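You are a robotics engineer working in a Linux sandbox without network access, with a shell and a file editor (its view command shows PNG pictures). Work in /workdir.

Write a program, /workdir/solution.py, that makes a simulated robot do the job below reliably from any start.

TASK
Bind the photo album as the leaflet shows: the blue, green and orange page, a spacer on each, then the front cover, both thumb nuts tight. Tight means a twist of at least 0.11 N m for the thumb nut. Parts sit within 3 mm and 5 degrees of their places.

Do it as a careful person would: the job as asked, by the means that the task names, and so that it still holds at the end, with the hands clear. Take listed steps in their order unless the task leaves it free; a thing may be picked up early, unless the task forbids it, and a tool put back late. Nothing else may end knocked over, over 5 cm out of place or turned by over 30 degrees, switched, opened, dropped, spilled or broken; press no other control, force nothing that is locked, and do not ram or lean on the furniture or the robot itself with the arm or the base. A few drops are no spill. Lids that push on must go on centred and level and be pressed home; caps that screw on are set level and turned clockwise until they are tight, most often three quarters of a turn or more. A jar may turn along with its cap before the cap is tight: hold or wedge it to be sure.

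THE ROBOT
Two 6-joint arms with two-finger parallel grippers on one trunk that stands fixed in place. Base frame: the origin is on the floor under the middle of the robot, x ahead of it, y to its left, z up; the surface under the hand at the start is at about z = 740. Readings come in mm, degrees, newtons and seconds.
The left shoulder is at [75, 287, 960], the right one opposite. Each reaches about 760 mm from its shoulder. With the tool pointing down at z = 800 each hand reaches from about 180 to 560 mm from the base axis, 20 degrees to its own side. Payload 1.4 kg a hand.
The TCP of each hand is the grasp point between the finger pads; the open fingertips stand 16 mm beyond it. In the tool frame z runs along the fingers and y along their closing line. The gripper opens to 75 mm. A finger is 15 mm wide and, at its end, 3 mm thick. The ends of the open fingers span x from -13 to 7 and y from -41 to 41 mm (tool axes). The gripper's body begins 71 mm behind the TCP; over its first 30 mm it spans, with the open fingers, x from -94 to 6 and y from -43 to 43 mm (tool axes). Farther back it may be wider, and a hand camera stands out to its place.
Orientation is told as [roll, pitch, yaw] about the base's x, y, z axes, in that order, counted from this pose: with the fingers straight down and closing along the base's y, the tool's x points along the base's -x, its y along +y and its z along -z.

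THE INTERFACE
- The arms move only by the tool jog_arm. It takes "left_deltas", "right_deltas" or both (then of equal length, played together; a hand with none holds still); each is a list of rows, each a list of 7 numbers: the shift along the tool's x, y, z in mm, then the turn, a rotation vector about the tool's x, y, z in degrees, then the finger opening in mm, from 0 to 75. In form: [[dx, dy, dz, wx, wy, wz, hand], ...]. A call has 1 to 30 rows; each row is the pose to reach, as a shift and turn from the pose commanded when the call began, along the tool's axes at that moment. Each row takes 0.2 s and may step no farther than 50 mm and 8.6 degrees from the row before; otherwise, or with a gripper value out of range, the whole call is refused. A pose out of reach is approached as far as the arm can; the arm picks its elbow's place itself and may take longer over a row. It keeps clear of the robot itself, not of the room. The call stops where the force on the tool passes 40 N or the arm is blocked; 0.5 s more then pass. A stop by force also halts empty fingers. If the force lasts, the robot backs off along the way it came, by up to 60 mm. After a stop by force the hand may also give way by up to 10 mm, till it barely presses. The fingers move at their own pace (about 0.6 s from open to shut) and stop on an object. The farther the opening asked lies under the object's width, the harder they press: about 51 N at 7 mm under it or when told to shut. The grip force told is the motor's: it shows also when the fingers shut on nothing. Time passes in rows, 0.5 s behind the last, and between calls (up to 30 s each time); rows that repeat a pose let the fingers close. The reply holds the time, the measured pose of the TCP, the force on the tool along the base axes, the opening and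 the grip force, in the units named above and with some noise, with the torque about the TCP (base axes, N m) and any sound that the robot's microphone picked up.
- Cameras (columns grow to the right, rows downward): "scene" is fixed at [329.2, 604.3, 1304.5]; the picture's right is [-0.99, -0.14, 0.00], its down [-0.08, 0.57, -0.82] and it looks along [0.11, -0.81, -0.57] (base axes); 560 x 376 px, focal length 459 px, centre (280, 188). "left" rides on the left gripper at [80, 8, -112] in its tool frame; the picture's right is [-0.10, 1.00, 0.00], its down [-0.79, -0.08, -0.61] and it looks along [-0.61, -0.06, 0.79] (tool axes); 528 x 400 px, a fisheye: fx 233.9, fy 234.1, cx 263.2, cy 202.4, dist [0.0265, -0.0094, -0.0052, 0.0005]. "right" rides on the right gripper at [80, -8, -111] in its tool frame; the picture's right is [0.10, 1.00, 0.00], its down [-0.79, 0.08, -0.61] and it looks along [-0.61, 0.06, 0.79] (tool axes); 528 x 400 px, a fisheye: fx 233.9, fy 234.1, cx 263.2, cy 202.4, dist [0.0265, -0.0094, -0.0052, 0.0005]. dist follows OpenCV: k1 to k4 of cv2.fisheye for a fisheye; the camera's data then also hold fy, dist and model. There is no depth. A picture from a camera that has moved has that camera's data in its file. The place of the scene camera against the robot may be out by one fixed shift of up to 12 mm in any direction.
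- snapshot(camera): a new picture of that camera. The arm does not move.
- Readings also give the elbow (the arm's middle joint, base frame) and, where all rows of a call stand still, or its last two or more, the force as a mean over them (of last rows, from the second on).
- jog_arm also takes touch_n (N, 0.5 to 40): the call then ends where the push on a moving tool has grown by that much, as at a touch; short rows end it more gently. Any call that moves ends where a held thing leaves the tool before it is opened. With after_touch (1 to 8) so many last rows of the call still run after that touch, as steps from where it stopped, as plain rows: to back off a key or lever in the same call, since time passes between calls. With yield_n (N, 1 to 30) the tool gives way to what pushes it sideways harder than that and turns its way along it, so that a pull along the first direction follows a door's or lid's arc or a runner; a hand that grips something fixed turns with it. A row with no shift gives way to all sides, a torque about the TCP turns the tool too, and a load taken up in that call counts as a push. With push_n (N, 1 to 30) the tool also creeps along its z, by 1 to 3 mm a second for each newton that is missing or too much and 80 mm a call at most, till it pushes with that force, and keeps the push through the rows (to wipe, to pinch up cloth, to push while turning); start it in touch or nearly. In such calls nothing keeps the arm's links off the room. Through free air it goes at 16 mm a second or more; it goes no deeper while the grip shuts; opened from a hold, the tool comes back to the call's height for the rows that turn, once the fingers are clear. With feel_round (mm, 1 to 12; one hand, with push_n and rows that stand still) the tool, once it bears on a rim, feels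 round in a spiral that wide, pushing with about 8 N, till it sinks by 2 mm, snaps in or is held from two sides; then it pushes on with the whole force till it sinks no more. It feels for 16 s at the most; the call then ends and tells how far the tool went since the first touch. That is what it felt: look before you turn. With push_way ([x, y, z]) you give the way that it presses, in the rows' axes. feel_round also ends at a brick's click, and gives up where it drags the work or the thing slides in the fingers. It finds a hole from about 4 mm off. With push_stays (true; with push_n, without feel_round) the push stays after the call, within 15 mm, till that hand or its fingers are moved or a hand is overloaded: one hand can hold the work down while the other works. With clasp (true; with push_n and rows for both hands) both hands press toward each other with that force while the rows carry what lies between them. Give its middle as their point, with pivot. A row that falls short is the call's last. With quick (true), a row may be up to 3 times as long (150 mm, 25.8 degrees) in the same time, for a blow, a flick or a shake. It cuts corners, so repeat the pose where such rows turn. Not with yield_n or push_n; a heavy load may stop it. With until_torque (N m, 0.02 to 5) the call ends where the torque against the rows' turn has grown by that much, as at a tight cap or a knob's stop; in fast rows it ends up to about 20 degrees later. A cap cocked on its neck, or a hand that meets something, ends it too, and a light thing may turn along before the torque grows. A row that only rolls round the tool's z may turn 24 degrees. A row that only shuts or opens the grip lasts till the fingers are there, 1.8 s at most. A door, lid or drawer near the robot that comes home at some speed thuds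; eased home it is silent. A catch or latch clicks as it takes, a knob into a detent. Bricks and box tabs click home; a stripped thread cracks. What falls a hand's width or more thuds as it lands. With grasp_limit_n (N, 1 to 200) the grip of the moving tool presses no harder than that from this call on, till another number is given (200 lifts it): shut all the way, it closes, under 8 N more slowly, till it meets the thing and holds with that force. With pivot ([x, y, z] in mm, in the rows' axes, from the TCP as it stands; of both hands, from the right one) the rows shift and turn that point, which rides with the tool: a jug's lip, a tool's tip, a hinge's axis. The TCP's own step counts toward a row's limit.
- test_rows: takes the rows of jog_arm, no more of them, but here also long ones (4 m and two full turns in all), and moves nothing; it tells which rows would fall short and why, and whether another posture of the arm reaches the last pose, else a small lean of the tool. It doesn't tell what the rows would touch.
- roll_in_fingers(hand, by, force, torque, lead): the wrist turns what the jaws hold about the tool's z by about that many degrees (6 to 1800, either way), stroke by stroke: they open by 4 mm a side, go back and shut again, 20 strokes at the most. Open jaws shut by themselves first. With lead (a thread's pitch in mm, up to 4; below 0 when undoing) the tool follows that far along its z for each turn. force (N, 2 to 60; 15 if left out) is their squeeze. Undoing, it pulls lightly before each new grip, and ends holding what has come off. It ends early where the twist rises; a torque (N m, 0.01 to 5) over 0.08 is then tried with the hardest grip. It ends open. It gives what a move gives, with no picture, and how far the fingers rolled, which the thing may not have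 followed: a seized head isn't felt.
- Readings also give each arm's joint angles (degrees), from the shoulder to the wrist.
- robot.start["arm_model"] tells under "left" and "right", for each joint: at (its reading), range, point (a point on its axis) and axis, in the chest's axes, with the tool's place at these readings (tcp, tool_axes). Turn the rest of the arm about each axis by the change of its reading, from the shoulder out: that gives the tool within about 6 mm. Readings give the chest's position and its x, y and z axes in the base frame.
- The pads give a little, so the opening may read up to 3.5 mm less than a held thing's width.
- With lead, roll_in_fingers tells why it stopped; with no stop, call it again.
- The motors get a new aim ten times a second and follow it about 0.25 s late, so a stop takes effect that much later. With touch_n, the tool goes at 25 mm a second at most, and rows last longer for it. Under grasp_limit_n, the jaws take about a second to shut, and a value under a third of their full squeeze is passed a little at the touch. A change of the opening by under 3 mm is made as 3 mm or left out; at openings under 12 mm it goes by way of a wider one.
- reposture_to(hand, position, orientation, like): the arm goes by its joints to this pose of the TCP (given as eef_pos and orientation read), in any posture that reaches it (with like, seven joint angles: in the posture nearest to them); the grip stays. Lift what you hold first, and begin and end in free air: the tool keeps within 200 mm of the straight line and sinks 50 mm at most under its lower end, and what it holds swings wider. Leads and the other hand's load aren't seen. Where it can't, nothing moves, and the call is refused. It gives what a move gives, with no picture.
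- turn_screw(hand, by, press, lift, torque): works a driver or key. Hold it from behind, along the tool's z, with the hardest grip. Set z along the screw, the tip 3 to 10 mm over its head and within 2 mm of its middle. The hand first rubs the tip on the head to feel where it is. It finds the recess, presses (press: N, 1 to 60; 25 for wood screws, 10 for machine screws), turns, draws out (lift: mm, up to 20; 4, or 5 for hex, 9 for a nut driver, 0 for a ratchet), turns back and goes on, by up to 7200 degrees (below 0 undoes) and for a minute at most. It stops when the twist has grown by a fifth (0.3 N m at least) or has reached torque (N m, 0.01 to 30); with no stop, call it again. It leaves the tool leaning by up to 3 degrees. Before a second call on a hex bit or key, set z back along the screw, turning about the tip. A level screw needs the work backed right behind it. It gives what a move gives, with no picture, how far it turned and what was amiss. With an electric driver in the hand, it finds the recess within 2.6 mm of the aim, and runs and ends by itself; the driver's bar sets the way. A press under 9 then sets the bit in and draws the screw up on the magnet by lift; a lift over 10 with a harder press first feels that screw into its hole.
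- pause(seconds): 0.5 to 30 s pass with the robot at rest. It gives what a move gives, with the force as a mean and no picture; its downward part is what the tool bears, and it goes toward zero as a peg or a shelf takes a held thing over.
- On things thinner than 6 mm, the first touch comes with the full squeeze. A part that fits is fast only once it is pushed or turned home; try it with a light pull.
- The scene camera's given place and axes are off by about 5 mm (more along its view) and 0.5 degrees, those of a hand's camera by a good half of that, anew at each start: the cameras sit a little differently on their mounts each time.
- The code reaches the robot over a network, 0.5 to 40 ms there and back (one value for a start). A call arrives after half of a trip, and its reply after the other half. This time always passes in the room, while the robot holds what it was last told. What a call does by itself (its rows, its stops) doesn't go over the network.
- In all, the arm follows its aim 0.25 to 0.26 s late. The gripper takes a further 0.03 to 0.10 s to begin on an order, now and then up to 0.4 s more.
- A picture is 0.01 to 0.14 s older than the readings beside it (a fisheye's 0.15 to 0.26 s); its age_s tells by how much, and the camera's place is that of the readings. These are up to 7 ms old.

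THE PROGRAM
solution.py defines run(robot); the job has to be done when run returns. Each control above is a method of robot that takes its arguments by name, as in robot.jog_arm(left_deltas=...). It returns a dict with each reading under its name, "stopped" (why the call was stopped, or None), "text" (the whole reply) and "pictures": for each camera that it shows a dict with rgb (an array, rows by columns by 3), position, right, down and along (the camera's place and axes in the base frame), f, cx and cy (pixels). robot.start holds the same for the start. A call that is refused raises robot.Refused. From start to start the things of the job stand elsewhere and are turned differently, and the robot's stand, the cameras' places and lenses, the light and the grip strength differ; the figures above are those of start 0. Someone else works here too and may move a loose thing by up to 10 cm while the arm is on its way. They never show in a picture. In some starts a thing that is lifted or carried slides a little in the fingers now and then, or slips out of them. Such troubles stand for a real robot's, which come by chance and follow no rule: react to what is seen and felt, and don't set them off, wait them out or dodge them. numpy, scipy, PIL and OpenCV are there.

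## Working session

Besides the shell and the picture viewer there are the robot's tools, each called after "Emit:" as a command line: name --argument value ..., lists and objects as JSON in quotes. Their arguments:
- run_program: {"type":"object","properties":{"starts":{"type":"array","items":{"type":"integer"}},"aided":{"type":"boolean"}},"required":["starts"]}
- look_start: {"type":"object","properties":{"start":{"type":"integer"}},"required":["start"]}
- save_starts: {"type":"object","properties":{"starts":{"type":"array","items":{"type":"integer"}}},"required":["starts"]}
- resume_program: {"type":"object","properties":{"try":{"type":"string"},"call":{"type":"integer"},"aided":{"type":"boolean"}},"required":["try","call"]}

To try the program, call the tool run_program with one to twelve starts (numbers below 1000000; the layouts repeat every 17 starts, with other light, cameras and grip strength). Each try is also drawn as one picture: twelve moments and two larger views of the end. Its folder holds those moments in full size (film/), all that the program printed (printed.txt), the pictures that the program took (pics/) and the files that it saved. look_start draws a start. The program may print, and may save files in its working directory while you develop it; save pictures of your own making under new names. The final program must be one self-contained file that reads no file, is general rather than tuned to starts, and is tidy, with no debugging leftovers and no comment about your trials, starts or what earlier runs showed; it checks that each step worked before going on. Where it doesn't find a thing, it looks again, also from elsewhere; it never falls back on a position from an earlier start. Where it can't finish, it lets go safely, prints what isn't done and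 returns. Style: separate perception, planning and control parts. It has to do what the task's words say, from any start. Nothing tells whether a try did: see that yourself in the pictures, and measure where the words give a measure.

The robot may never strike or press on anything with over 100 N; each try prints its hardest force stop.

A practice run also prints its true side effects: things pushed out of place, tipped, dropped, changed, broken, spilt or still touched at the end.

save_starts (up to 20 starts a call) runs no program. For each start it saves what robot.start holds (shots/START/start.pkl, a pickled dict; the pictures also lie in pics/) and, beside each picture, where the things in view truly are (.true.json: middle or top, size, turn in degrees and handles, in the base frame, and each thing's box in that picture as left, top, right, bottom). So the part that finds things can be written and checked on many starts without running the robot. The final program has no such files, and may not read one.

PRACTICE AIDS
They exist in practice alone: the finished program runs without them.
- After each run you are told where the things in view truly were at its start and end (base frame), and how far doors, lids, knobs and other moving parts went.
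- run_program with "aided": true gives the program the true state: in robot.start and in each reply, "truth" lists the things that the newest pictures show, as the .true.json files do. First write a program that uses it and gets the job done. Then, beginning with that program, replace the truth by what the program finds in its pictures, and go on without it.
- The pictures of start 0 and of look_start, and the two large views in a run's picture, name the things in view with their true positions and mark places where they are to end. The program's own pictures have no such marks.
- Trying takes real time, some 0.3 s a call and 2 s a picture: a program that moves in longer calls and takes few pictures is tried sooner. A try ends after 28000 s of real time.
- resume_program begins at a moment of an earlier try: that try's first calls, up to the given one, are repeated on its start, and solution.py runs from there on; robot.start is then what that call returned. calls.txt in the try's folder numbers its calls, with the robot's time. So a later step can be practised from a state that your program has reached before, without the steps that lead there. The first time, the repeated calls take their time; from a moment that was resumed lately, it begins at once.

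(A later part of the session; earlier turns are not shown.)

```bash
cd /workdir/dev; cat p3_vision.py
```

```text
# ======================================================================
# Perception: pictures, drawing the model, and fitting it to edges
# ======================================================================

class Picture:
    """A camera picture with its lens; `hidden` marks the pixels that tell nothing of the room."""

    def __init__(self, data):
        self.rgb = np.asarray(data['rgb'], np.float32)
        self.focal = np.array([data['f'], data.get('fy', data['f'])])
        self.centre = np.array([data['cx'], data['cy']])
        self.fisheye = data.get('model') == 'fisheye'
        self.dist = np.array(data.get('dist', np.zeros(4)))
        axes = np.c_[data['right'], data['down'], data['along']]
        self.told_pose = pose_of(Rotation.from_matrix(axes).as_matrix(), data['position'])
        self.height, self.width = self.rgb.shape[:2]
        self.hidden = np.zeros((self.height, self.width), np.uint8)
        if self.fisheye:
            rows, columns = np.mgrid[:self.height, :self.width]
            self.hidden[np.hypot(columns - self.centre[0], rows - self.centre[1]) > 1.09 * self.focal[0]] = 1

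    def project(self, points):
        """Pixels of points given in the camera's frame."""
        radius = np.hypot(points[..., 0], points[..., 1]) + 1e-9
        angle = np.arctan2(radius, points[..., 2])
        if self.fisheye:
            square = np.minimum(angle, 1.4) ** 2
            spread = angle * (1 + square * np.polyval(self.dist[::-1], square))
        else:
            spread = np.tan(np.minimum(angle, 1.4))
        return points[..., :2] * (spread / radius)[..., None] * self.focal + self.centre

    def shows(self, pixels):
        column, row = np.round(pixels[..., 0]).astype(int), np.round(pixels[..., 1]).astype(int)
        inside = (column > 0) & (row > 0) & (column < self.width - 1) & (row < self.height - 1)
        return inside & (self.hidden[row.clip(0, self.height - 1), column.clip(0, self.width - 1)] == 0)


def sample(image, pixels):
    pixels = pixels.astype(np.float32)
    return cv2.remap(image, pixels[..., 0], pixels[..., 1], cv2.INTER_LINEAR, borderMode=cv2.BORDER_REPLICATE)


def hues(rgb):
    """Red against blue and green against both, which a shadow does not change much."""
    red, green, blue = np.moveaxis(cv2.GaussianBlur(rgb, (0, 0), 0.8), 2, 0)
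    return np.dstack([red - blue, 1.3 * green - 0.65 * (red + blue)]) / (red + green + blue + 30)[..., None]


def cosine(seen, drawn, noise):
    return np.mean(seen * drawn) / np.sqrt((np.mean(seen ** 2) + noise ** 2) * (np.mean(drawn ** 2) + noise ** 2))


class Drawing:
    """What the camera should see of the parts at the given poses."""
    SCALE = 3

    def __init__(self, picture, camera, poses, ground=TABLE):
        self.first_face, colours, faces = {}, [ground], []
        self.heights = [TABLE_Z]
        for name, pose in poses.items():
            shape = SHAPES[kind_of(name)]
            self.first_face[name] = len(colours)
            pixels = picture.project(apply(inverse(camera) @ pose, np.vstack(shape.faces)))
            pixels = np.round(((pixels + 0.5) * self.SCALE - 0.5) * 16).astype(np.int32)
            outlines = np.split(pixels, np.cumsum([len(f) for f in shape.faces])[:-1])
            faces += [(pose[2, 3] + face[0, 2], len(colours) + k, outline)
                      for k, (face, outline) in enumerate(zip(shape.faces, outlines))]
            colours += shape.colours
            self.heights += [pose[2, 3] + face[0, 2] for face in shape.faces]
        self.ids = np.zeros((picture.height * self.SCALE, picture.width * self.SCALE), np.uint16)
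        for _, number, outline in sorted(faces, key=lambda face: face[:2]):
            cv2.fillPoly(self.ids, [outline], number, shift=4)
        self.rgb = cv2.resize(np.array(colours, np.uint8).take(self.ids, 0), (picture.width, picture.height),
                              interpolation=cv2.INTER_AREA).astype(np.float32)

    def area_of(self, name):
        ids = self.ids[1::self.SCALE, 1::self.SCALE]
        return (ids >= self.first_face[name]) & (ids < self.first_face[name] + len(SHAPES[kind_of(name)].faces))

    def id_at(self, pixels):
        column, row = np.round((pixels + 0.5) * self.SCALE - 0.5).astype(int).T
        return self.ids[row.clip(0, self.ids.shape[0] - 1), column.clip(0, self.ids.shape[1] - 1)]

    def height_at(self, pixels):
        return np.take(self.heights, self.id_at(pixels))


class Edges:
    """The visible edge samples of the model, each with its likeness to the picture along its normal."""
    FAINTEST = 2.0

    def __init__(self, picture, camera, poses, tracked, reach, blur):
        self.drawing = drawing = Drawing(picture, camera, poses)
        step = 0.5 if blur < 0.5 else blur * 0.6
        half = 7 if blur < 0.5 else 5
        found = [self.visible(picture, camera, poses[name], name, drawing, half * step, blur) for name in tracked]
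        self.names = list(tracked)
        self.owner = np.concatenate([np.full(len(f[0]), k) for k, f in enumerate(found)]).astype(int)
        self.points, self.pixels, self.normals = (np.concatenate(column) for column in zip(*found))
        self.shiny = self.of(*(name for name in tracked if SHAPES[kind_of(name)].shiny))
        count = int(np.ceil(reach / step))
        self.shifts = np.arange(-count, count + 1) * step
        self.likeness = self.belief = np.zeros((len(self.owner), len(self.shifts)))
        self.contrast = np.zeros(len(self.owner))
        if len(self.owner):
            drawn = cv2.GaussianBlur(drawing.rgb, (0, 0), np.hypot(blur, 1.0))
            seen = cv2.GaussianBlur(picture.rgb, (0, 0), blur) if blur >= 0.5 else picture.rgb
            self.compare(picture, drawn, seen, step, half, count)

    @staticmethod
    def visible(picture, camera, pose, name, drawing, margin, blur):
        shape = SHAPES[kind_of(name)]
        to_camera = inverse(camera) @ pose
        pixels = picture.project(apply(to_camera, shape.points))
        tangents = picture.project(apply(to_camera, shape.points + 0.1 * shape.tangents)) - pixels
        normals = tangents[:, ::-1] * (1, -1) / np.linalg.norm(tangents, axis=1, keepdims=True)
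        face = shape.face_of + drawing.first_face[name]
        keep = (drawing.id_at(pixels + 0.5 * normals) == face) | (drawing.id_at(pixels - 0.5 * normals) == face)
        keep &= picture.shows(pixels + margin * normals) & picture.shows(pixels - margin * normals)
        if blur > 1.2:
            keep &= ~shape.fine
        return shape.points[keep], pixels[keep], normals[keep]

    def of(self, *names):
        return np.isin(self.owner, [k for k, name in enumerate(self.names) if name in names])

    def profiles(self, image, offsets):
        line = self.pixels[:, None] + offsets[None, :, None] * self.normals[:, None]
        sideways = (self.normals[:, ::-1] * (1, -1))[:, None]
        return sum(sample(image, line + k * sideways) for k in (-0.8, 0, 0.8)) / 3

    def compare(self, picture, drawn, seen, step, half, count):
        """Likeness goes by the profile's form alone; belief by its colours, with much room for shadows."""
        window = np.cos(np.arange(-half, half + 1) / (half + 1) * np.pi / 2).astype(np.float32)
        window /= window.sum()
        expected = self.profiles(drawn, np.arange(-half, half + 1) * step).transpose(0, 2, 1)
        level = expected @ window
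        root = np.sqrt(window)
        left, size, form = np.linalg.svd((expected - level[..., None]) * root, full_matrices=False)
        self.contrast = size[:, 0] / np.sqrt(3)
        strip = self.profiles(seen, np.arange(-half - count, half + count + 1) * step)
        strip = np.lib.stride_tricks.sliding_window_view(strip, 2 * half + 1, axis=1)
        mean = strip @ window
        variance = np.maximum((strip ** 2) @ window - mean ** 2, 0).mean(2)
        amount = np.einsum('nscw,nw->nsc', strip, form[:, 0] * root)
        floor = 2.0 + (np.where(self.shiny, 0.04, 0.15) * self.contrast)[:, None] ** 2
        self.likeness = np.sqrt((amount ** 2).mean(2) / (variance + floor))
        self.likeness *= picture.shows(self.pixels[:, None] + self.shifts[None, :, None] * self.normals[:, None])
        self.likeness[self.contrast < self.FAINTEST] = 0
        wanted = (left[:, :, 0] * size[:, :1] / (level + 15))[:, None]
        odd = amount / (mean + 15) - wanted
        strength = np.abs(wanted).max(2)
        self.belief = np.exp(-0.5 * (odd.mean(2) / np.minimum(0.3, 0.015 + 2.0 * strength)) ** 2
                             - 0.5 * (odd.std(2) / (0.025 + 0.6 * wanted.std(2))) ** 2)
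        self.belief[self.shiny] = np.minimum(1, amount[self.shiny].std(2) / (mean[self.shiny].mean(2) + 15) / 0.04)

    def peaks(self):
        """Per sample, the shifts at which the likeness peaks and their worth (zero elsewhere)."""
        before, here, after = self.likeness[:, :-2], self.likeness[:, 1:-1], self.likeness[:, 2:]
        is_peak = (here > before) & (here >= after) & (here > 0.55) & (before != 0) & (after != 0)
        is_peak &= self.belief[:, 1:-1] > 0.08
        bend = np.where(is_peak, before - 2 * here + after, -1)
        shift = self.shifts[1:-1] + 0.5 * (before - after) / bend * (self.shifts[1] - self.shifts[0])
        return np.where(is_peak, shift, 0), np.where(is_peak, here, 0) ** 4 * self.belief[:, 1:-1]


class Fit:
    """Moves the camera and the parts until their drawn edges lie on those of the picture.

    `spread` gives, for 'camera' and for each part that may move, the six standard deviations
    (mm, degrees) of its starting pose. A `held` part rides along with the camera."""
    FINE = ((4, 0.6), (2.5, 0))
    MEDIUM = ((10, 1.5), (5, 0.8), (2.5, 0), (2.5, 0))
    COARSE = ((26, 3.0), (12, 1.8), (6, 1.0), (3, 0), (2.5, 0))
    WIDE = ((40, 4.0),) + COARSE
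    EDGE_NOISE = 1.0

    def __init__(self, picture, camera, poses, spread, levels, tracked=None, held=None):
        self.picture, self.spread, self.held = picture, spread, held
        self.poses = dict(poses, camera=camera)
        self.start = dict(self.poses)
        tracked = list(poses) if tracked is None else tracked
        for reach, blur in levels:
            parts = {name: self.poses[name] for name in poses}
            self.edges = Edges(picture, self.poses['camera'], parts, tracked, reach, blur)
            self.settle(reach, max(0.6, 0.7 * blur))
        self.camera = self.poses.pop('camera')

    def offsets(self, world):
        pixels = self.picture.project(apply(inverse(self.poses['camera']), world))
        return ((pixels - self.edges.pixels) * self.edges.normals).sum(1)

    def linearise(self):
        """How far each edge sample has moved along its normal, and how that changes with each free pose."""
        world = np.zeros_like(self.edges.points)
        for name in self.edges.names:
            world[self.edges.of(name)] = apply(self.poses[name], self.edges.points[self.edges.of(name)])
        now = self.offsets(world)
        gradient = np.stack([(self.offsets(world + 0.01 * axis) - now) / 0.01 for axis in np.eye(3)], 1)
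        blocks = []
        for name in self.spread:
            sense = -1.0 * ~self.edges.of(self.held) if name == 'camera' else self.edges.of(name)
            lever = np.radians(np.cross(world - self.poses[name][:3, 3], gradient))
            blocks.append(np.c_[gradient, lever] * sense[:, None])
        return now, np.hstack(blocks)

    def settle(self, reach, tolerance):
        shift, worth = self.edges.peaks()
        rows = np.arange(len(shift))
        prior = np.concatenate([np.maximum(spread, 1e-4) for spread in self.spread.values()]) ** -2.0
        for width in np.r_[np.geomspace(max(reach * 0.6, tolerance), tolerance, 6), tolerance]:
            now, jacobian = self.linearise()
            weights = worth / (1 + ((shift - now[:, None]) / width) ** 2) ** 2
            best = weights.argmax(1)
            self.worth = worth[rows, best]
            self.miss = np.where(self.worth > 0, shift[rows, best] - now, 99.0)
            weight = weights[rows, best] / max(self.EDGE_NOISE, width) ** 2
            away = np.concatenate([difference(self.poses[name], self.start[name]) for name in self.spread])
            self.information = jacobian.T @ (jacobian * weight[:, None]) + np.diag(prior)
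            steps = np.linalg.solve(self.information, jacobian.T @ (weight * self.miss) - prior * away)
            before = self.poses['camera']
            for name, step in zip(self.spread, steps.reshape(-1, 6)):
                self.poses[name] = nudged(self.poses[name], step)
            if self.held:
                ride = self.poses['camera'] @ inverse(before)
                self.poses[self.held], self.start[self.held] = ride @ self.poses[self.held], ride @ self.start[self.held]

    def support(self, *names):
        """How many clear edge samples of these parts are in view, and how well (0 to 1) the picture bears them out."""
        own = self.edges.of(*names) & (self.edges.contrast >= 8.0)
        agreement = np.sqrt(self.worth[own]) * np.exp(-0.5 * (self.miss[own] / 0.9) ** 2)
        return int(own.sum()), agreement.sum() / max(1, own.sum())

    def resemblance(self, name):
        """How well (-1 to 1) the hues of picture and drawing agree on a part, and in their pattern round it."""
        area, shown = self.edges.drawing.area_of(name), self.picture.hidden == 0
        if not (area & shown).any():
            return 0.0, 0.0
        seen, drawn = (hues(image) for image in (self.picture.rgb, self.edges.drawing.rgb))
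        around = shown & (cv2.distanceTransform(np.uint8(~area), cv2.DIST_L2, 3) < 2 + 0.2 * np.sqrt(area.sum()))
        on_part = cosine(seen[area & shown].mean(0), drawn[area & shown].mean(0), 0.03)
        pattern = cosine(seen[around] - seen[around].mean(0), drawn[around] - drawn[around].mean(0), 0.01)
        return on_part, pattern

    def doubt(self, name):
        """The standard deviations that remain of a free pose."""
        return np.sqrt(np.diag(np.linalg.inv(self.information))).reshape(-1, 6)[list(self.spread).index(name)]


class Plan:
    """A view straight down on a level plane, for seeking parts whose place is not known."""

    def __init__(self, middle, half_size, step):
        self.step, self.z = step, middle[2]
        self.height, self.width = 2 * np.ceil(np.divide(half_size, step)).astype(int) + 1
        self.corner = np.asarray(middle[:2]) + step * np.array([self.height // 2, self.width // 2])

    def project(self, points):
        return (self.corner - points[..., :2])[..., ::-1] / self.step

    def place(self, row, column):
        x, y = self.corner[0] - row * self.step, self.corner[1] - column * self.step
        return np.stack([x, y, np.full(np.shape(x), self.z)], -1)

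    def pixels_in(self, picture, camera):
        return picture.project(apply(inverse(camera), self.place(*np.mgrid[:self.height, :self.width])))

    @staticmethod
    def features(rgb):
        brightness = np.log(cv2.GaussianBlur(rgb.sum(2), (0, 0), 0.8) + 30)
        return np.dstack([hues(rgb), 0.15 * (brightness - cv2.GaussianBlur(brightness, (0, 0), 4))])

    def candidates(self, picture, camera, template_poses, yaws, radius, ground, count):
        """The best (x, y, yaw) for a group of parts that is given about the origin."""
        pixels = self.pixels_in(picture, camera)
        known = picture.shows(pixels).astype(np.float32)
        seen = self.features(sample(picture.rgb, pixels)) * known[..., None]
        patch = Plan((0, 0, self.z), radius, self.step)
        scores = []
        for yaw in yaws:
            drawing = Drawing(patch, np.eye(4), {name: flat_pose(0, 0, 0, yaw) @ pose
                                                 for name, pose in template_poses.items()}, ground)
            mask = cv2.dilate(np.float32(sum(drawing.area_of(name) for name in template_poses)), np.ones((7, 7)))
            scores.append(correlation(seen, known, self.features(drawing.rgb), mask))
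        scores, best = np.array(scores), []
        for _ in range(count):
            k, row, column = np.unravel_index(scores.argmax(), scores.shape)
            best.append((*self.place(row, column)[:2], yaws[k]))
            alike = np.abs(wrap(np.asarray(yaws) - yaws[k])) < 25
            scores[alike, max(0, row - 5):row + 6, max(0, column - 5):column + 6] = -1
        return best


def correlation(image, known, template, mask):
    """The normalised correlation of a masked template with the known pixels of an image, at each pixel."""
    def sums(values, kernel):
        return cv2.filter2D(values, -1, kernel, borderType=cv2.BORDER_CONSTANT)

    area = np.maximum(sums(known, mask), 1)
    product = image_spread = template_spread = 0
    for seen, wanted in zip(cv2.split(image), cv2.split(template)):
        seen_sum, wanted_sum = sums(seen, mask), sums(known, wanted * mask)
        product = product + sums(seen, wanted * mask) - seen_sum * wanted_sum / area
        image_spread = image_spread + sums(seen ** 2, mask) - seen_sum ** 2 / area
        template_spread = template_spread + sums(known, wanted ** 2 * mask) - wanted_sum ** 2 / area
    floor = 1e-4 * mask.sum()
    return product / np.sqrt((np.abs(image_spread) + floor) * (np.abs(template_spread) + floor)) \
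        * np.sqrt(area / mask.sum())


class Gripper:
    """The gripper as its own camera sees it: what it hides, and where the camera sits on it."""
    # Outline of one finger (tool frame, y counted from the pad): the pad's far edge, then the back.
    PAD_EDGE = np.array([(4.6, 0.15, 15.4), (-3.9, 0.15, 15.5), (-9.9, 0.3, 10.1), (-18.9, 0.6, 1.0),
                         (-34.0, 1.2, -19.0), (-44.3, 1.6, -32.0)])
    BACK_EDGE = np.array([(6.8, 2.6, 15.5), (6.9, 4.5, 5.0), (7.0, 7.5, -12.0), (7.05, 15.4, -31.0),
                          (7.1, 22.4, -48.0)])
    ROOT = np.array([(7.1, 26, -58), (7.1, 26, -66), (-60, 26, -75), (-90, 0, -75)])

    def __init__(self, mount):
        self.told_mount = self.mount = mount

    def mask(self, picture, opening, margin=3):
        to_camera = inverse(self.mount)
        hidden = np.zeros_like(picture.hidden)
        finger = np.vstack([self.PAD_EDGE[::-1], self.BACK_EDGE, self.ROOT]) + (0, opening / 2, 0)
        body = np.array([(7, y, -59) for y in np.linspace(-64, 64, 9)] + [(7, 64, -200), (7, -64, -200)])
        for outline in (finger, finger * (1, -1, 1), body):
            cv2.fillPoly(hidden, [np.round(picture.project(apply(to_camera, outline))).astype(np.int32)], 1)
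        picture.hidden |= cv2.dilate(hidden, cv2.getStructuringElement(cv2.MORPH_ELLIPSE, (2 * margin + 1,) * 2))

    def outline(self, opening):
        points, tangents = [], []
        for line, sense in ((self.PAD_EDGE, 1), (self.BACK_EDGE, -1)):
            for side in (1, -1):
                corners = (line + (0, opening / 2, 0)) * (1, side, 1)
                for a, b in zip(corners, corners[1:]):
                    count = int(np.linalg.norm(b - a) / 2.5)
                    points.append(a + np.outer((np.arange(count) + 0.5) / count, b - a))
                    tangents.append(np.tile((b - a) * sense * side, (count, 1)))
        return np.vstack(points), np.vstack(tangents)

    def calibrate(self, views):
        """Fits the camera's mount to the dark fingers in (picture, opening) views; gives the share that fits."""
        prior = np.array([3, 3, 3, 0.25, 0.25, 0.25]) ** -2.0
        for reach in (12, 8, 5, 3, 2, 2):
            found = [self.rim(picture, opening, reach) for picture, opening in views]
            for _ in range(3):
                def misses(mount):
                    return np.concatenate([((picture.project(apply(inverse(mount), points)) - pixels) * normals).sum(1)
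                                           for picture, points, pixels, normals, _ in found])
                miss = misses(self.mount)
                jacobian = np.stack([(misses(nudged(self.mount, 0.01 * e)) - miss) / 0.01 for e in np.eye(6)], 1)
                weight = np.concatenate([f[4] for f in found]) / (1 + (3 * miss / reach) ** 2) ** 2 * 2
                step = np.linalg.solve(jacobian.T @ (jacobian * weight[:, None]) + np.diag(prior),
                                       -jacobian.T @ (weight * miss) - prior * difference(self.mount, self.told_mount))
                self.mount = nudged(self.mount, step)
        return np.mean((np.abs(miss) < 0.7) & (weight > 0))

    def rim(self, picture, opening, reach):
        points, tangents = self.outline(opening)
        to_camera = inverse(self.mount)
        pixels = picture.project(apply(to_camera, points))
        along = picture.project(apply(to_camera, points + 0.01 * tangents)) - pixels
        normals = along[:, ::-1] * (-1, 1) / np.linalg.norm(along, axis=1, keepdims=True)
        offsets = np.arange(-reach - 1, reach + 1.01, 0.25)
        profile = sample(cv2.GaussianBlur(picture.rgb.max(2), (0, 0), 0.7),
                         pixels[:, None] + offsets[None, :, None] * normals[:, None])
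        rise = (profile[:, 8:] - profile[:, :-8]) * (profile[:, :-8] < 110)
        best = rise.argmax(1)
        height = rise[np.arange(len(best)), best]
        weight = ((height > 20) & (best > 0) & (best < rise.shape[1] - 1)) * np.minimum(1, height / 60) ** 2
        return picture, points, pixels + offsets[4:-4][best][:, None] * normals, normals, weight
```

```bash
cd /workdir/dev; cat p3_world.py
```

```text
# ======================================================================
# Perception: finding the things and keeping track of them
# ======================================================================

def spread_of(level, height=0.01, tilt=0.01, yaw=0.01):
    return np.array([level, level, height, tilt, tilt, yaw])


CAMERA_NEAR, CAMERA_FAR = spread_of(3, 3, 1, 1), spread_of(15, 15, 4, 4)
LYING, LOOSE, GRIPPED = spread_of(4, 0.5, 0.4, 4), spread_of(6, 4, 3, 6), spread_of(1.5, 1.5, 2, 2)
NUT_LYING, NUT_GRIPPED, NUT_ON_POST = spread_of(4), spread_of(1.5), spread_of(0.3, 3)
STACKED = spread_of(0.3, yaw=0.3)

# For each kind, the least that a picture must offer: edge samples in view, their support for a part
# that is being followed, and their support and the likeness of the colours for a part that is sought.
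Proof = namedtuple('Proof', 'count followed sought pattern')
PROOFS = {
    'back': Proof(30, 0.4, 0.55, 0.7), 'front': Proof(70, 0.36, 0.37, 0.84),
    'blue': Proof(70, 0.42, 0.48, 0.73), 'green': Proof(70, 0.4, 0.42, 0.72), 'orange': Proof(70, 0.42, 0.48, 0.73),
    'spacer': Proof(25, 0.45, 0.62, 0.85), 'nut': Proof(10, 0.25, 0.45, 0.76),
}


def confirmed(fit, name, sought=False):
    """Whether the picture bears out a part where the fit has put it."""
    proof = PROOFS[kind_of(name)]
    (count, support), (hue, pattern) = fit.support(name), fit.resemblance(name)
    if count < proof.count or hue < 0.6:
        return False
    return support >= proof.sought and pattern >= proof.pattern if sought else support >= proof.followed


def find_board(picture, camera, layout):
    """The pose of the board, on which things lie as in `layout`, if the camera is where it is thought to be."""
    plan = Plan((430, 0, MAT_Z + 4), (330, 620), 5)
    for x, y, yaw in plan.candidates(picture, camera, layout, np.arange(-32, 33, 4), (300, 360), TABLE, 4):
        board = flat_pose(x, y, MAT_Z, yaw)
        poses = {name: board @ pose for name, pose in layout.items()}
        fit = Fit(picture, camera, poses, {'camera': CAMERA_FAR}, Fit.WIDE)
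        count, support = fit.support(*layout)
        if count > 400 and support > 0.42:
            return camera @ inverse(fit.camera) @ board
    return None


def guesses_for(picture, camera, others, name):
    """Poses on the board and round it where the picture looks much like a part."""
    kind, board, eye = kind_of(name), others['board'], camera[:3, 3]
    step, period, radius = {'nut': (1.5, 10, 16), 'spacer': (2.0, 180, 62)}.get(kind, (3.0, 360, 100))
    level = MAT_Z + KIT[name][2]
    plan = Plan((*board[:2, 3], level + THICKNESS[kind]), (250, 420), step)
    ground = Drawing(picture, camera, others)
    for x, y, yaw in plan.candidates(picture, camera, {name: np.eye(4)}, np.arange(0, period, 10), (radius,) * 2, MAT, 8):
        under = picture.project(apply(inverse(camera) @ flat_pose(x, y, level, yaw), footprint(kind, -4)))
        z = np.percentile(ground.height_at(under), 60 if kind == 'nut' else 95)
        top = eye + ((x, y, plan.z) - eye) * (z + THICKNESS[kind] - eye[2]) / (plan.z - eye[2])
        if apply(inverse(board), top)[0] < BOARD_SIZE[0] / 2 + 15:
            yield flat_pose(top[0], top[1], z, yaw)


def search(picture, camera, others, name, likely):
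    """Seeks a part among the `others`, also at the `likely` poses; gives its pose or None."""
    kind = kind_of(name)
    twins = [pose[:3, 3] for other, pose in others.items() if kind_of(other) == kind]
    best, best_score = None, 0.0
    for guess in [*likely, *guesses_for(picture, camera, others, name)]:
        spread = NUT_LYING if kind == 'nut' else LOOSE
        fit = Fit(picture, camera, {**others, name: guess}, {name: spread}, Fit.COARSE[1:], [name])
        pose, score = fit.poses[name], fit.support(name)[1] + fit.resemblance(name)[1]
        say('  candidate', name, pose[:3, 3], yaw_of(pose), tilt_of(pose), np.r_[fit.support(name), fit.resemblance(name)]) if score > 0.9 else None  # dev
        if score > best_score and confirmed(fit, name, sought=True) \
                and all(np.linalg.norm(pose[:3, 3] - twin) > 8 for twin in twins):
            best, best_score = pose, score
    return best


class Scene:
    """Where the things are. The `unsure` ones have to be sought before a hand goes for them."""

    def __init__(self):
        self.poses = {name: flat_pose(*place) for name, place in KIT.items()}
        self.unsure, self.stacked = set(KIT) - {'board'}, ['back']
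        self.held = self.in_hand = None

    def layout(self):
        return {name: inverse(self.poses['board']) @ pose for name, pose in self.poses.items()}

    def place_board(self, pose):
        board = flat_pose(pose[0, 3], pose[1, 3], MAT_Z, yaw_of(pose))
        self.poses = {name: board @ on_board for name, on_board in self.layout().items()}

    def without(self, name):
        return {other: pose for other, pose in self.poses.items() if other != name}

    def goal(self, name):
        back = self.poses['back']
        return flat_pose(back[0, 3], back[1, 3], MAT_Z, yaw_of(back)) @ flat_pose(*ALBUM[name])

    def on_posts(self, name):
        misses = hole_misses(kind_of(name), self.poses[name], self.goal(name))
        return np.linalg.norm(misses[:, :2], axis=1).max() < 2.8 and misses[:, 2].max() < POST_TOP - ALBUM[name][2] - 1.5

    def height(self, name):
        """How far a part's holes are above their places."""
        return hole_misses(kind_of(name), self.poses[name], self.goal(name))[:, 2].max()

    def in_place(self, name):
        return self.on_posts(name) and (kind_of(name) == 'nut' or self.height(name) < 1.8)

    def follow(self, arm):
        """Carries the held part along with the arm's readings."""
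        if self.held:
            self.poses[self.held] = arm.pose @ self.in_hand

    def update(self, picture, arm, spreads, needed=(), sought=False):
        """Fits the arm's camera, the held part and the parts in `spreads` to a picture, and keeps what it bears
        out. Gives the names of those that it does not; a wider fit is tried first if one of them is `needed`."""
        self.follow(arm)
        spreads = {**{name: STACKED for name in {'back', *self.stacked[-2:]} - self.unsure}, **spreads}
        if self.held:
            spreads[self.held] = NUT_GRIPPED if kind_of(self.held) == 'nut' else GRIPPED
        room = [name for name in self.poses if name != self.held]
        first = Fit.MEDIUM if arm.bias.knows(arm.joints) else Fit.COARSE
        for levels, camera_spread, slack in ((first, CAMERA_NEAR, 1), (Fit.WIDE, CAMERA_FAR, 3)):
            free = {'camera': camera_spread, **{name: spread * slack for name, spread in spreads.items()}}
            fit = Fit(picture, arm.camera, self.poses, free, levels, held=self.held)
            count, support = fit.support(*room)
            unseen = {name for name in spreads if not confirmed(fit, name, sought)}
            report_look(self, arm, fit, spreads, needed, unseen, count, support)  # dev
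            if count > 150 and support > 0.4 and not unseen.intersection(needed):
                break
        if count < 150 or support < 0.33:
            self.unsure.add('board')
            raise Trouble('the board is not where it was')
        arm.bias.learn(arm.joints, fit.camera, arm.gripper.mount)
        self.poses.update({name: fit.poses[name] for name in spreads if name not in unseen})
        if self.held and self.held not in unseen:
            self.in_hand = inverse(arm.pose) @ self.poses[self.held]
        return unseen
```

```bash
cd /workdir/dev; cat p4_kin.py p5_plan.py p6_arm.py
```

```text
# ======================================================================
# Planning: the arm's kinematics
# ======================================================================

class Chain:
    """The six moving joints of an arm."""

    def __init__(self, model, chest):
        self.used = [k for k, axis in enumerate(model['axis']) if np.any(axis)]
        self.zero = np.array(model['at'])[self.used]
        self.low, self.high = np.array(model['range'])[self.used].T
        self.points = apply(chest, np.array(model['point'])[self.used])
        axes = np.array(model['axis'])[self.used] @ chest[:3, :3].T
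        self.axes = axes / np.linalg.norm(axes, axis=1, keepdims=True)
        self.tool = chest @ pose_of(Rotation.from_matrix(np.array(model['tool_axes']).T).as_matrix(), model['tcp'])

    def unfold(self, joints):
        """The tool's pose and its Jacobian (mm and degrees per degree)."""
        turns = Rotation.from_rotvec(self.axes * (joints - self.zero)[:, None], degrees=True).as_matrix()
        carried, points, axes = np.eye(4), [], []
        for point, axis, rotation in zip(self.points, self.axes, turns):
            points.append(apply(carried, point))
            axes.append(carried[:3, :3] @ axis)
            carried = carried @ pose_of(rotation, point - rotation @ point)
        tool = carried @ self.tool
        return tool, np.vstack([np.radians(np.cross(axes, tool[:3, 3] - points)).T, np.transpose(axes)])

    def forward(self, joints):
        return self.unfold(joints)[0]

    def solve(self, target, joints):
        """The joint angles for a pose, sought from `joints` on; None where it is out of reach."""
        weight = np.array([1, 1, 1, 3, 3, 3.0])
        for _ in range(40):
            tool, jacobian = self.unfold(joints)
            error = difference(target, tool) * weight
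            if np.abs(error).max() < 0.005:
                return joints
            jacobian = jacobian * weight[:, None]
            step = np.linalg.solve(jacobian.T @ jacobian + 1e-3 * np.eye(6), jacobian.T @ error)
            joints = joints + step * min(1.0, 20 / np.abs(step).max())
        return None


class Bias:
    """What lies between the joints' readings and the tool's true pose, learnt from the hand's camera:
    an offset of each joint, a shift of the whole arm, and the rest that the last picture left."""
    PRIOR = np.array([2, 2, 2, 2, 2, 4, 8, 8, 3.0]) ** -2.0
    NOISE = np.array([1.5, 1.5, 1.5, 0.3, 0.3, 0.3])

    def __init__(self, chain):
        self.chain, self.views = chain, []
        self.offsets, self.shift, self.rest = np.zeros(6), np.zeros(3), np.zeros(6)

    def true_pose(self, joints):
        return nudged(shifted(self.chain.forward(joints + self.offsets), *self.shift), self.rest)

    def joints_for(self, pose, near):
        joints = self.chain.solve(shifted(nudged(pose, -self.rest), *-self.shift), near + self.offsets)
        return None if joints is None else joints - self.offsets

    def knows(self, joints):
        """Whether the last picture was taken near this posture."""
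        return bool(self.views) and np.abs(self.views[-1][0] - joints).max() < 12

    def learn(self, joints, camera, mount):
        self.views = [view for view in self.views if np.abs(view[0] - joints).max() > 6] + [(joints, camera)]
        for _ in range(2):
            information, pull = np.diag(self.PRIOR), -self.PRIOR * np.r_[self.offsets, self.shift]
            for angles, seen in self.views:
                tool, jacobian = self.chain.unfold(angles + self.offsets)
                jacobian = np.c_[jacobian, np.eye(6, 3)] / self.NOISE[:, None]
                information += jacobian.T @ jacobian
                pull += jacobian.T @ (difference(seen @ inverse(mount), shifted(tool, *self.shift)) / self.NOISE)
            step = np.linalg.solve(information, pull)
            self.offsets, self.shift = self.offsets + step[:6], self.shift + step[6:]
        self.rest = np.zeros(6)
        self.rest = difference(camera @ inverse(mount), self.true_pose(joints))

    def strain(self, pose):
        """How awkward a pose is for the arm; infinite where it is out of reach or nearly so."""
        joints = self.joints_for(pose, self.chain.zero)
        if joints is None:
            return np.inf
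        margin = np.minimum(joints - self.chain.low, self.chain.high - joints).min()
        elbow = joints[2]
        if margin < 7 or elbow < 36:
            return np.inf
        return (max(0.0, 75 - elbow) / 20) ** 2 + (max(0.0, 25 - margin) / 12) ** 2


# ======================================================================
# Planning: grasps, carries, places to put things down, and views
# ======================================================================

FINGERTIP = 15.6
TRAVEL_Z = MAT_Z + POST_TOP + 47
FINGER_ROOM = 18.0
LEANS, TURNING_LEANS = (0, 7, 14, 21, 28, 35, -10), (0, 7, 14)

# For each kind: the handle's middle on the face that it stands on, its width, the yaws at which the
# fingers can close on it, and the turns about the upright that make no difference to the part.
Handle = namedtuple('Handle', 'foot width yaws turns')
HANDLES = {
    'blue': Handle((-12, -4, 3), 26.0, range(0, 360, 15), (0,)),
    'green': Handle((-12, -4, 3), 24.5, range(0, 360, 90), (0,)),
    'orange': Handle((-12, -4, 3), 26.0, range(30, 360, 60), (0,)),
    'front': Handle((13, -8, 4), 38.0, (0, 180), (0,)),
    'spacer': Handle((0, 0, 0), 18.0, (0, 180), (0, 180)),
    'nut': Handle((0, 0, 1.5), 20.0, range(0, 360, 30), range(0, 360, 30)),
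}

# An arm takes a part with a grasp and brings it to `end`, which is on the posts or on the way there.
Carry = namedtuple('Carry', 'cost arm grasp end')


def grasp_pose(kind, yaw, lean):
    """The tool's pose in a part's frame, with the fingertips just clear of the face under the handle."""
    rotation = tool_rotation(0, -lean, yaw)
    contact = np.array([1.3 + 0.1 * lean, 0, FINGERTIP])
    lowest = min((rotation @ ((x, 0, FINGERTIP) - contact))[2] for x in (-3.9, 6.8))
    return pose_of(rotation, np.add(HANDLES[kind].foot, (0, 0, 1.0 - lowest)) - rotation @ contact)


def raised(tool):
    return shifted(tool, z=max(0.0, TRAVEL_Z - tool[2, 3]))


class Relief:
    """How high the known things stand, anywhere on the table."""

    def __init__(self, poses):
        self.board = poses['board']
        self.plan = Plan(self.board[:3, 3], (300, 460), 2.0)
        self.drawing = Drawing(self.plan, np.eye(4), poses)

    def under(self, points):
        return self.drawing.height_at(self.plan.project(points))

    def hinders(self, tool, opening):
        """Whether something stands where the fingers or the camera are to be."""
        side = opening / 2 + 4
        fingers = [(x, y, FINGERTIP - max(0, -4 - x)) for x in range(-16, 9, 3) for y in np.linspace(-side, side, 17)]
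        camera = [(x, y, -85) for x in range(60, 106, 3) for y in range(-36, 37, 3)]
        points = apply(tool, fingers + camera)
        return np.any(self.under(points) > points[:, 2] + 1.0)

    def resting_places(self, kind):
        """Free places for a part: pages and covers go on a rack, the small parts on the mat."""
        if kind in ('nut', 'spacer'):
            places = [(x, y, 0, yaw) for x in range(-115, 116, 15) for y in range(-280, 281, 15)
                      for yaw in ((0,) if kind == 'nut' else (0, 90))]
        else:
            places = [(x, y, RACK_HEIGHT, yaw) for x, y in RACKS for yaw in range(0, 360, 30)]
        inner, outer = footprint(kind), footprint(kind, 16 if kind in ('nut', 'spacer') else 0)
        poses = [self.board @ flat_pose(*place) for place in places]
        return [pose for pose in poses if self.under(apply(pose, outer)).max() < pose[2, 3] + 0.5
                and (pose[2, 3] > MAT_Z + 1 or self.under(apply(pose, inner)).min() > MAT_Z - 0.5)]


def grasp_costs(arms, kind, pose, relief=None):
    """{(arm, yaw, lean): cost} of the grasps with which a part can be reached at this pose, and lifted."""
    costs = {}
    for yaw in HANDLES[kind].yaws:
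        for lean in LEANS:
            tool = pose @ grasp_pose(kind, yaw, lean)
            extra = abs(heading_of(tool)) / 90 + (tilt_of(tool) / 20) ** 2
            if relief and relief.hinders(tool, HANDLES[kind].width + FINGER_ROOM):
                extra += 20 if relief.hinders(tool, HANDLES[kind].width + 6) else 4
            for arm in arms:
                strain = arm.bias.strain(tool)
                if strain < np.inf:
                    strain += arm.bias.strain(raised(tool))
                if strain < np.inf:
                    costs[arm, yaw, lean] = strain / 2 + extra
    return costs


def best_carry(kind, at_start, at_end, end):
    best = Carry(np.inf, None, None, None)
    for (arm, yaw, lean), cost in at_start.items():
        for twist in HANDLES[kind].turns:
            total = cost + at_end.get((arm, (yaw + twist) % 360, lean), np.inf)
            if total < best.cost:
                best = Carry(total, arm, grasp_pose(kind, yaw, lean), end @ flat_pose(0, 0, 0, twist))
    return best


def plan_carry(arms, scene, name):
    """The next carry that brings a part towards its goal, and whether it ends there. Where no grasp of
    either hand suits both ends, the part is put down on the way, to be taken anew."""
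    kind, start, goal = kind_of(name), scene.poses[name], scene.goal(name)
    relief = Relief(scene.without(name))
    at_start = grasp_costs(arms, kind, start, None if scene.on_posts(name) else relief)
    at_goal = grasp_costs(arms, kind, goal)
    if kind == 'nut':
        at_goal = {(arm, yaw, lean): cost for (arm, yaw, lean), cost in at_goal.items() if lean in TURNING_LEANS
                   and all((arm, (yaw - turned) % 360, lean) in at_goal for turned in (30, 60, 90))}
    best, direct = best_carry(kind, at_start, at_goal, goal), True
    detour = 4.0
    if best.cost > detour + min(at_start.values(), default=0) + min(at_goal.values(), default=0):
        places = relief.resting_places(kind)
        if kind in ('nut', 'spacer'):
            places.sort(key=lambda pose: max(np.linalg.norm((pose[:3, 3] - arm.chain.points[0])[:2]) for arm in arms))
            places = places[:24:3]
        for place in places:
            at_place = grasp_costs(arms, kind, place)
            first, second = best_carry(kind, at_start, at_place, place), best_carry(kind, at_place, at_goal, goal)
            if first.cost + second.cost + detour < best.cost:
                best, direct = first._replace(cost=first.cost + second.cost + detour), False
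    if best.arm is None:
        raise Trouble(f'no hand can bring {name} to its place')
    return best, direct


def nearest_rest(arm, scene):
    """The nearest free place at which an arm can put down what it holds."""
    here, kind = scene.poses[scene.held], kind_of(scene.held)
    places = [place @ flat_pose(0, 0, 0, twist) for place in Relief(scene.without(scene.held)).resting_places(kind)
              for twist in HANDLES[kind].turns]
    for place in sorted(places, key=lambda place: np.linalg.norm(difference(place, here))):
        tool = place @ inverse(scene.in_hand)
        if arm.bias.strain(tool) + arm.bias.strain(raised(tool)) < 8:
            return place
    raise Trouble(f'there is no place to put down {scene.held}')


class Turning:
    """How a hand turns a nut: strokes from the `first` heading to the `last`, with the fingertips clear of the cover."""

    def __init__(self, arm, seat, lean, first=0.0, last=0.0):
        self.arm, self.seat, self.lean, self.first, self.last = arm, seat, lean, first, last

    def tool(self, heading):
        return flat_pose(*self.seat[:2, 3], self.seat[2, 3] + 2.0, heading) @ grasp_pose('nut', 0, self.lean)

    def arc(self, start, end, pace):
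        return [self.tool(heading) for heading in np.linspace(start, end, int(abs(end - start) / pace) + 2)[1:]]


def plan_turning(arms, seat):
    headings, options = np.arange(-165, 166, 15), []
    for arm in arms:
        for lean in TURNING_LEANS:
            tools = [Turning(arm, seat, lean).tool(heading) for heading in headings]
            strains = np.array([arm.bias.strain(tool) + arm.bias.strain(raised(tool)) for tool in tools]) / 2
            options += [(strains[k:k + count].max() + (lean / 7) ** 2 - count,
                         Turning(arm, seat, lean, headings[k + count - 1], headings[k]))
                        for count in range(7, 14) for k in range(len(headings) - count + 1)]
    cost, turning = min(options, key=lambda option: option[0])
    if cost == np.inf:
        raise Trouble('no hand can turn the nut')
    return turning


def plan_view(arms, point, height):
    """An arm and a tool pose `height` above the mat, from which the camera looks past the fingertips at a point."""
    options = []
    for arm in arms:
        for yaw in range(-60, 61, 20):
            for lean in (0, 12, 24, -12, -24):
                rotation = tool_rotation(0, -lean, yaw)
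                sight = rotation @ -arm.gripper.mount[:3, 3]
                tool = pose_of(rotation, (point[0], point[1], MAT_Z) + sight * height / sight[2])
                options.append((arm.bias.strain(tool) + abs(yaw) / 60 + (lean / 14) ** 2, arm, tool))
    cost, arm, tool = min(options, key=lambda option: option[0])
    if cost == np.inf:
        raise Trouble(f'no camera can be aimed at {np.round(point[:2])}')
    return arm, tool


def search_points(scene, name):
    """Where to look for a part: where it was last seen, round that, and then all over the board."""
    last = scene.poses[name][:3, 3]
    near = [last + step for step in ((0, 0, 0), (-70, 0, 0), (20, 80, 0), (20, -80, 0))]
    return near + list(apply(scene.poses['board'], [(x, y, 0) for y in (0, -260, 260) for x in (-110, 50)]))


# ======================================================================
# Control: one arm
# ======================================================================

class Arm:
    """Moves an arm to true poses. Its joints stick, so exact poses are come at with a run-up from one side."""
    LAG = np.array([0.11, 0.45, 0.3, 0.35, 0.32, 0.19])
    RUN_UP = np.array([0.8, 1.6, 1.6, 1.6, 1.2, 1.0])

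    def __init__(self, robot, side):
        self.robot, self.side = robot, side
        chest = pose_of(np.array(robot.start['chest axes']).T, robot.start['chest position'])
        self.chain = Chain(robot.start['arm_model'][side], chest)
        self.bias = Bias(self.chain)
        self.note(robot.start)
        self.aim, self.grip, self.sense = self.joints, 75.0, np.ones(6)
        self.parked = False
        camera = Picture(robot.start['pictures'][side]).told_pose
        self.gripper = Gripper(inverse(self.chain.forward(self.joints)) @ camera)

    def note(self, reply):
        told = pose_of(tool_rotation(*reply[f'{self.side}_orientation']), reply[f'{self.side}_eef_pos'])
        rounded = np.array(reply[f'{self.side}_joint angles'])[self.chain.used]
        exact = self.chain.solve(told, rounded)
        self.joints = rounded if exact is None else exact
        self.opening = reply[f'{self.side}_opening']
        self.force = np.array(reply[f'{self.side}_wrist_force'])  # dev
        self.twist = reply[f'{self.side}_ft_torque'][2]

    @property
    def pose(self):
        return self.bias.true_pose(self.joints)

    @property
    def camera(self):
        return self.pose @ self.gripper.mount

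    def picture(self):
        picture = Picture(self.robot.snapshot(camera=self.side)['pictures'][self.side])
        trace('snapshot', self, None)  # dev
        self.gripper.mask(picture, self.opening)
        return picture

    def joints_for(self, pose):
        joints = self.bias.joints_for(pose, self.chain.zero)
        if joints is None or np.any(joints < self.chain.low) or np.any(joints > self.chain.high):
            raise Trouble(f'the {self.side} arm does not reach {np.round(pose[:3, 3])}')
        return joints

    def send(self, aims, expected=None, **options):
        """Plays one row for each set of joint angles. Gives True if the `expected` stop came."""
        self.parked = False
        for first in range(0, len(aims), 30):
            command = inverse(self.chain.forward(self.aim))
            steps = [command @ self.chain.forward(aim) for aim in aims[first:first + 30]]
            rows = [[*map(float, np.r_[step[:3, 3], rotvec_of(step)]), float(self.grip)] for step in steps]
            try:
                reply = self.robot.jog_arm(**{f'{self.side}_deltas': rows}, **options)
            except self.robot.Refused as refusal:
                raise Trouble(f'the {self.side} arm refused a move: {refusal}')
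            self.note(reply)
            self.aim = self.joints if reply['stopped'] else aims[first + len(rows) - 1]
            trace('jog', self, reply, rows=len(rows))  # dev
            if reply['stopped']:
                if expected and expected in reply['stopped']:
                    return True
                raise Trouble(f'the {self.side} arm {reply["stopped"]}')
        return False

    def line(self, start, end, pace):
        """Joint angles, row by row, that take the tool straight from one posture to another at `pace` mm a row."""
        first, last = self.chain.forward(start), self.chain.forward(end)
        way = difference(last, first)
        count = int(np.ceil(max(np.linalg.norm(way[:3]) / pace, np.linalg.norm(way[3:]) / 5.5,
                                np.abs(end - start).max() / 5, 1)))
        shares = np.arange(1, count) / count
        if pace > 10:
            shares = (shares + 0.5 - 0.5 * np.cos(np.pi * shares)) / 2
        aims = []
        for share in shares:
            between = start + share * (end - start)
            aim = self.chain.solve(nudged(first, share * way), between)
            aims.append(between if aim is None else aim)
        return aims + [end]

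    def aims_for(self, poses):
        """Joint angles to command for a row of poses, each a little beyond by what the joint will lag."""
        aims, last = [], self.aim
        for pose in poses:
            joints = self.joints_for(pose)
            aims.append(joints + self.LAG * np.tanh((joints - last) / 0.5))
            last = joints
        return aims

    def go(self, legs):
        """Goes through (joint angles, pace) legs and comes to rest."""
        aims = [self.aim]
        for aim, pace in legs:
            aims += self.line(aims[-1], aim, pace)
        self.send(aims[1:] + aims[-1:])

    def move(self, *poses, pace=28.0):
        self.go([(aim, pace) for aim in self.aims_for(poses)])

    def settle(self, pose, via=()):
        """Comes down on a pose in free air so that each joint's friction acts the same way every time."""
        joints = self.joints_for(pose)
        rise = self.joints_for(shifted(pose, z=8)) - joints
        self.sense = np.r_[1, np.sign(rise[1:4]), 1, 1]
        aim = joints - self.LAG * self.sense
        above = aim + rise + self.RUN_UP * self.sense
        self.go([(on_way, 28.0) for on_way in self.aims_for(via)] + [(above, 20.0)] * 3 + [(aim, 2.5)])
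        drift = self.joints - joints
        self.aim = self.aim + np.clip(drift * (0.4 if np.abs(drift).max() < 0.6 else 1.0), -1.5, 1.5)

    def sink(self, pose, pace=2.0):
        """Goes on downward after settle()."""
        self.go([(self.joints_for(pose) - self.LAG * self.sense, pace)])

    def set_grip(self, opening):
        self.grip = opening
        self.send([self.aim] * 2)

    def swing(self, poses, grip, **options):
        """Sets the grip, then goes quickly through poses that are a row apart."""
        self.grip = grip
        return self.send([self.aim] + self.aims_for(poses), quick=True, **options)

    def rise(self):
        here = self.pose
        if here[2, 3] < TRAVEL_Z - 3:
            self.move(shifted(here, z=min(15, TRAVEL_Z - here[2, 3])), raised(here), pace=10)

    def park(self):
        if not self.parked:
            outward = 1 if self.side == 'left' else -1
            self.move(raised(self.pose), pose_of(tool_rotation(0, 0, 20 * outward), (270, 400 * outward, 960)))
            self.parked = True
```

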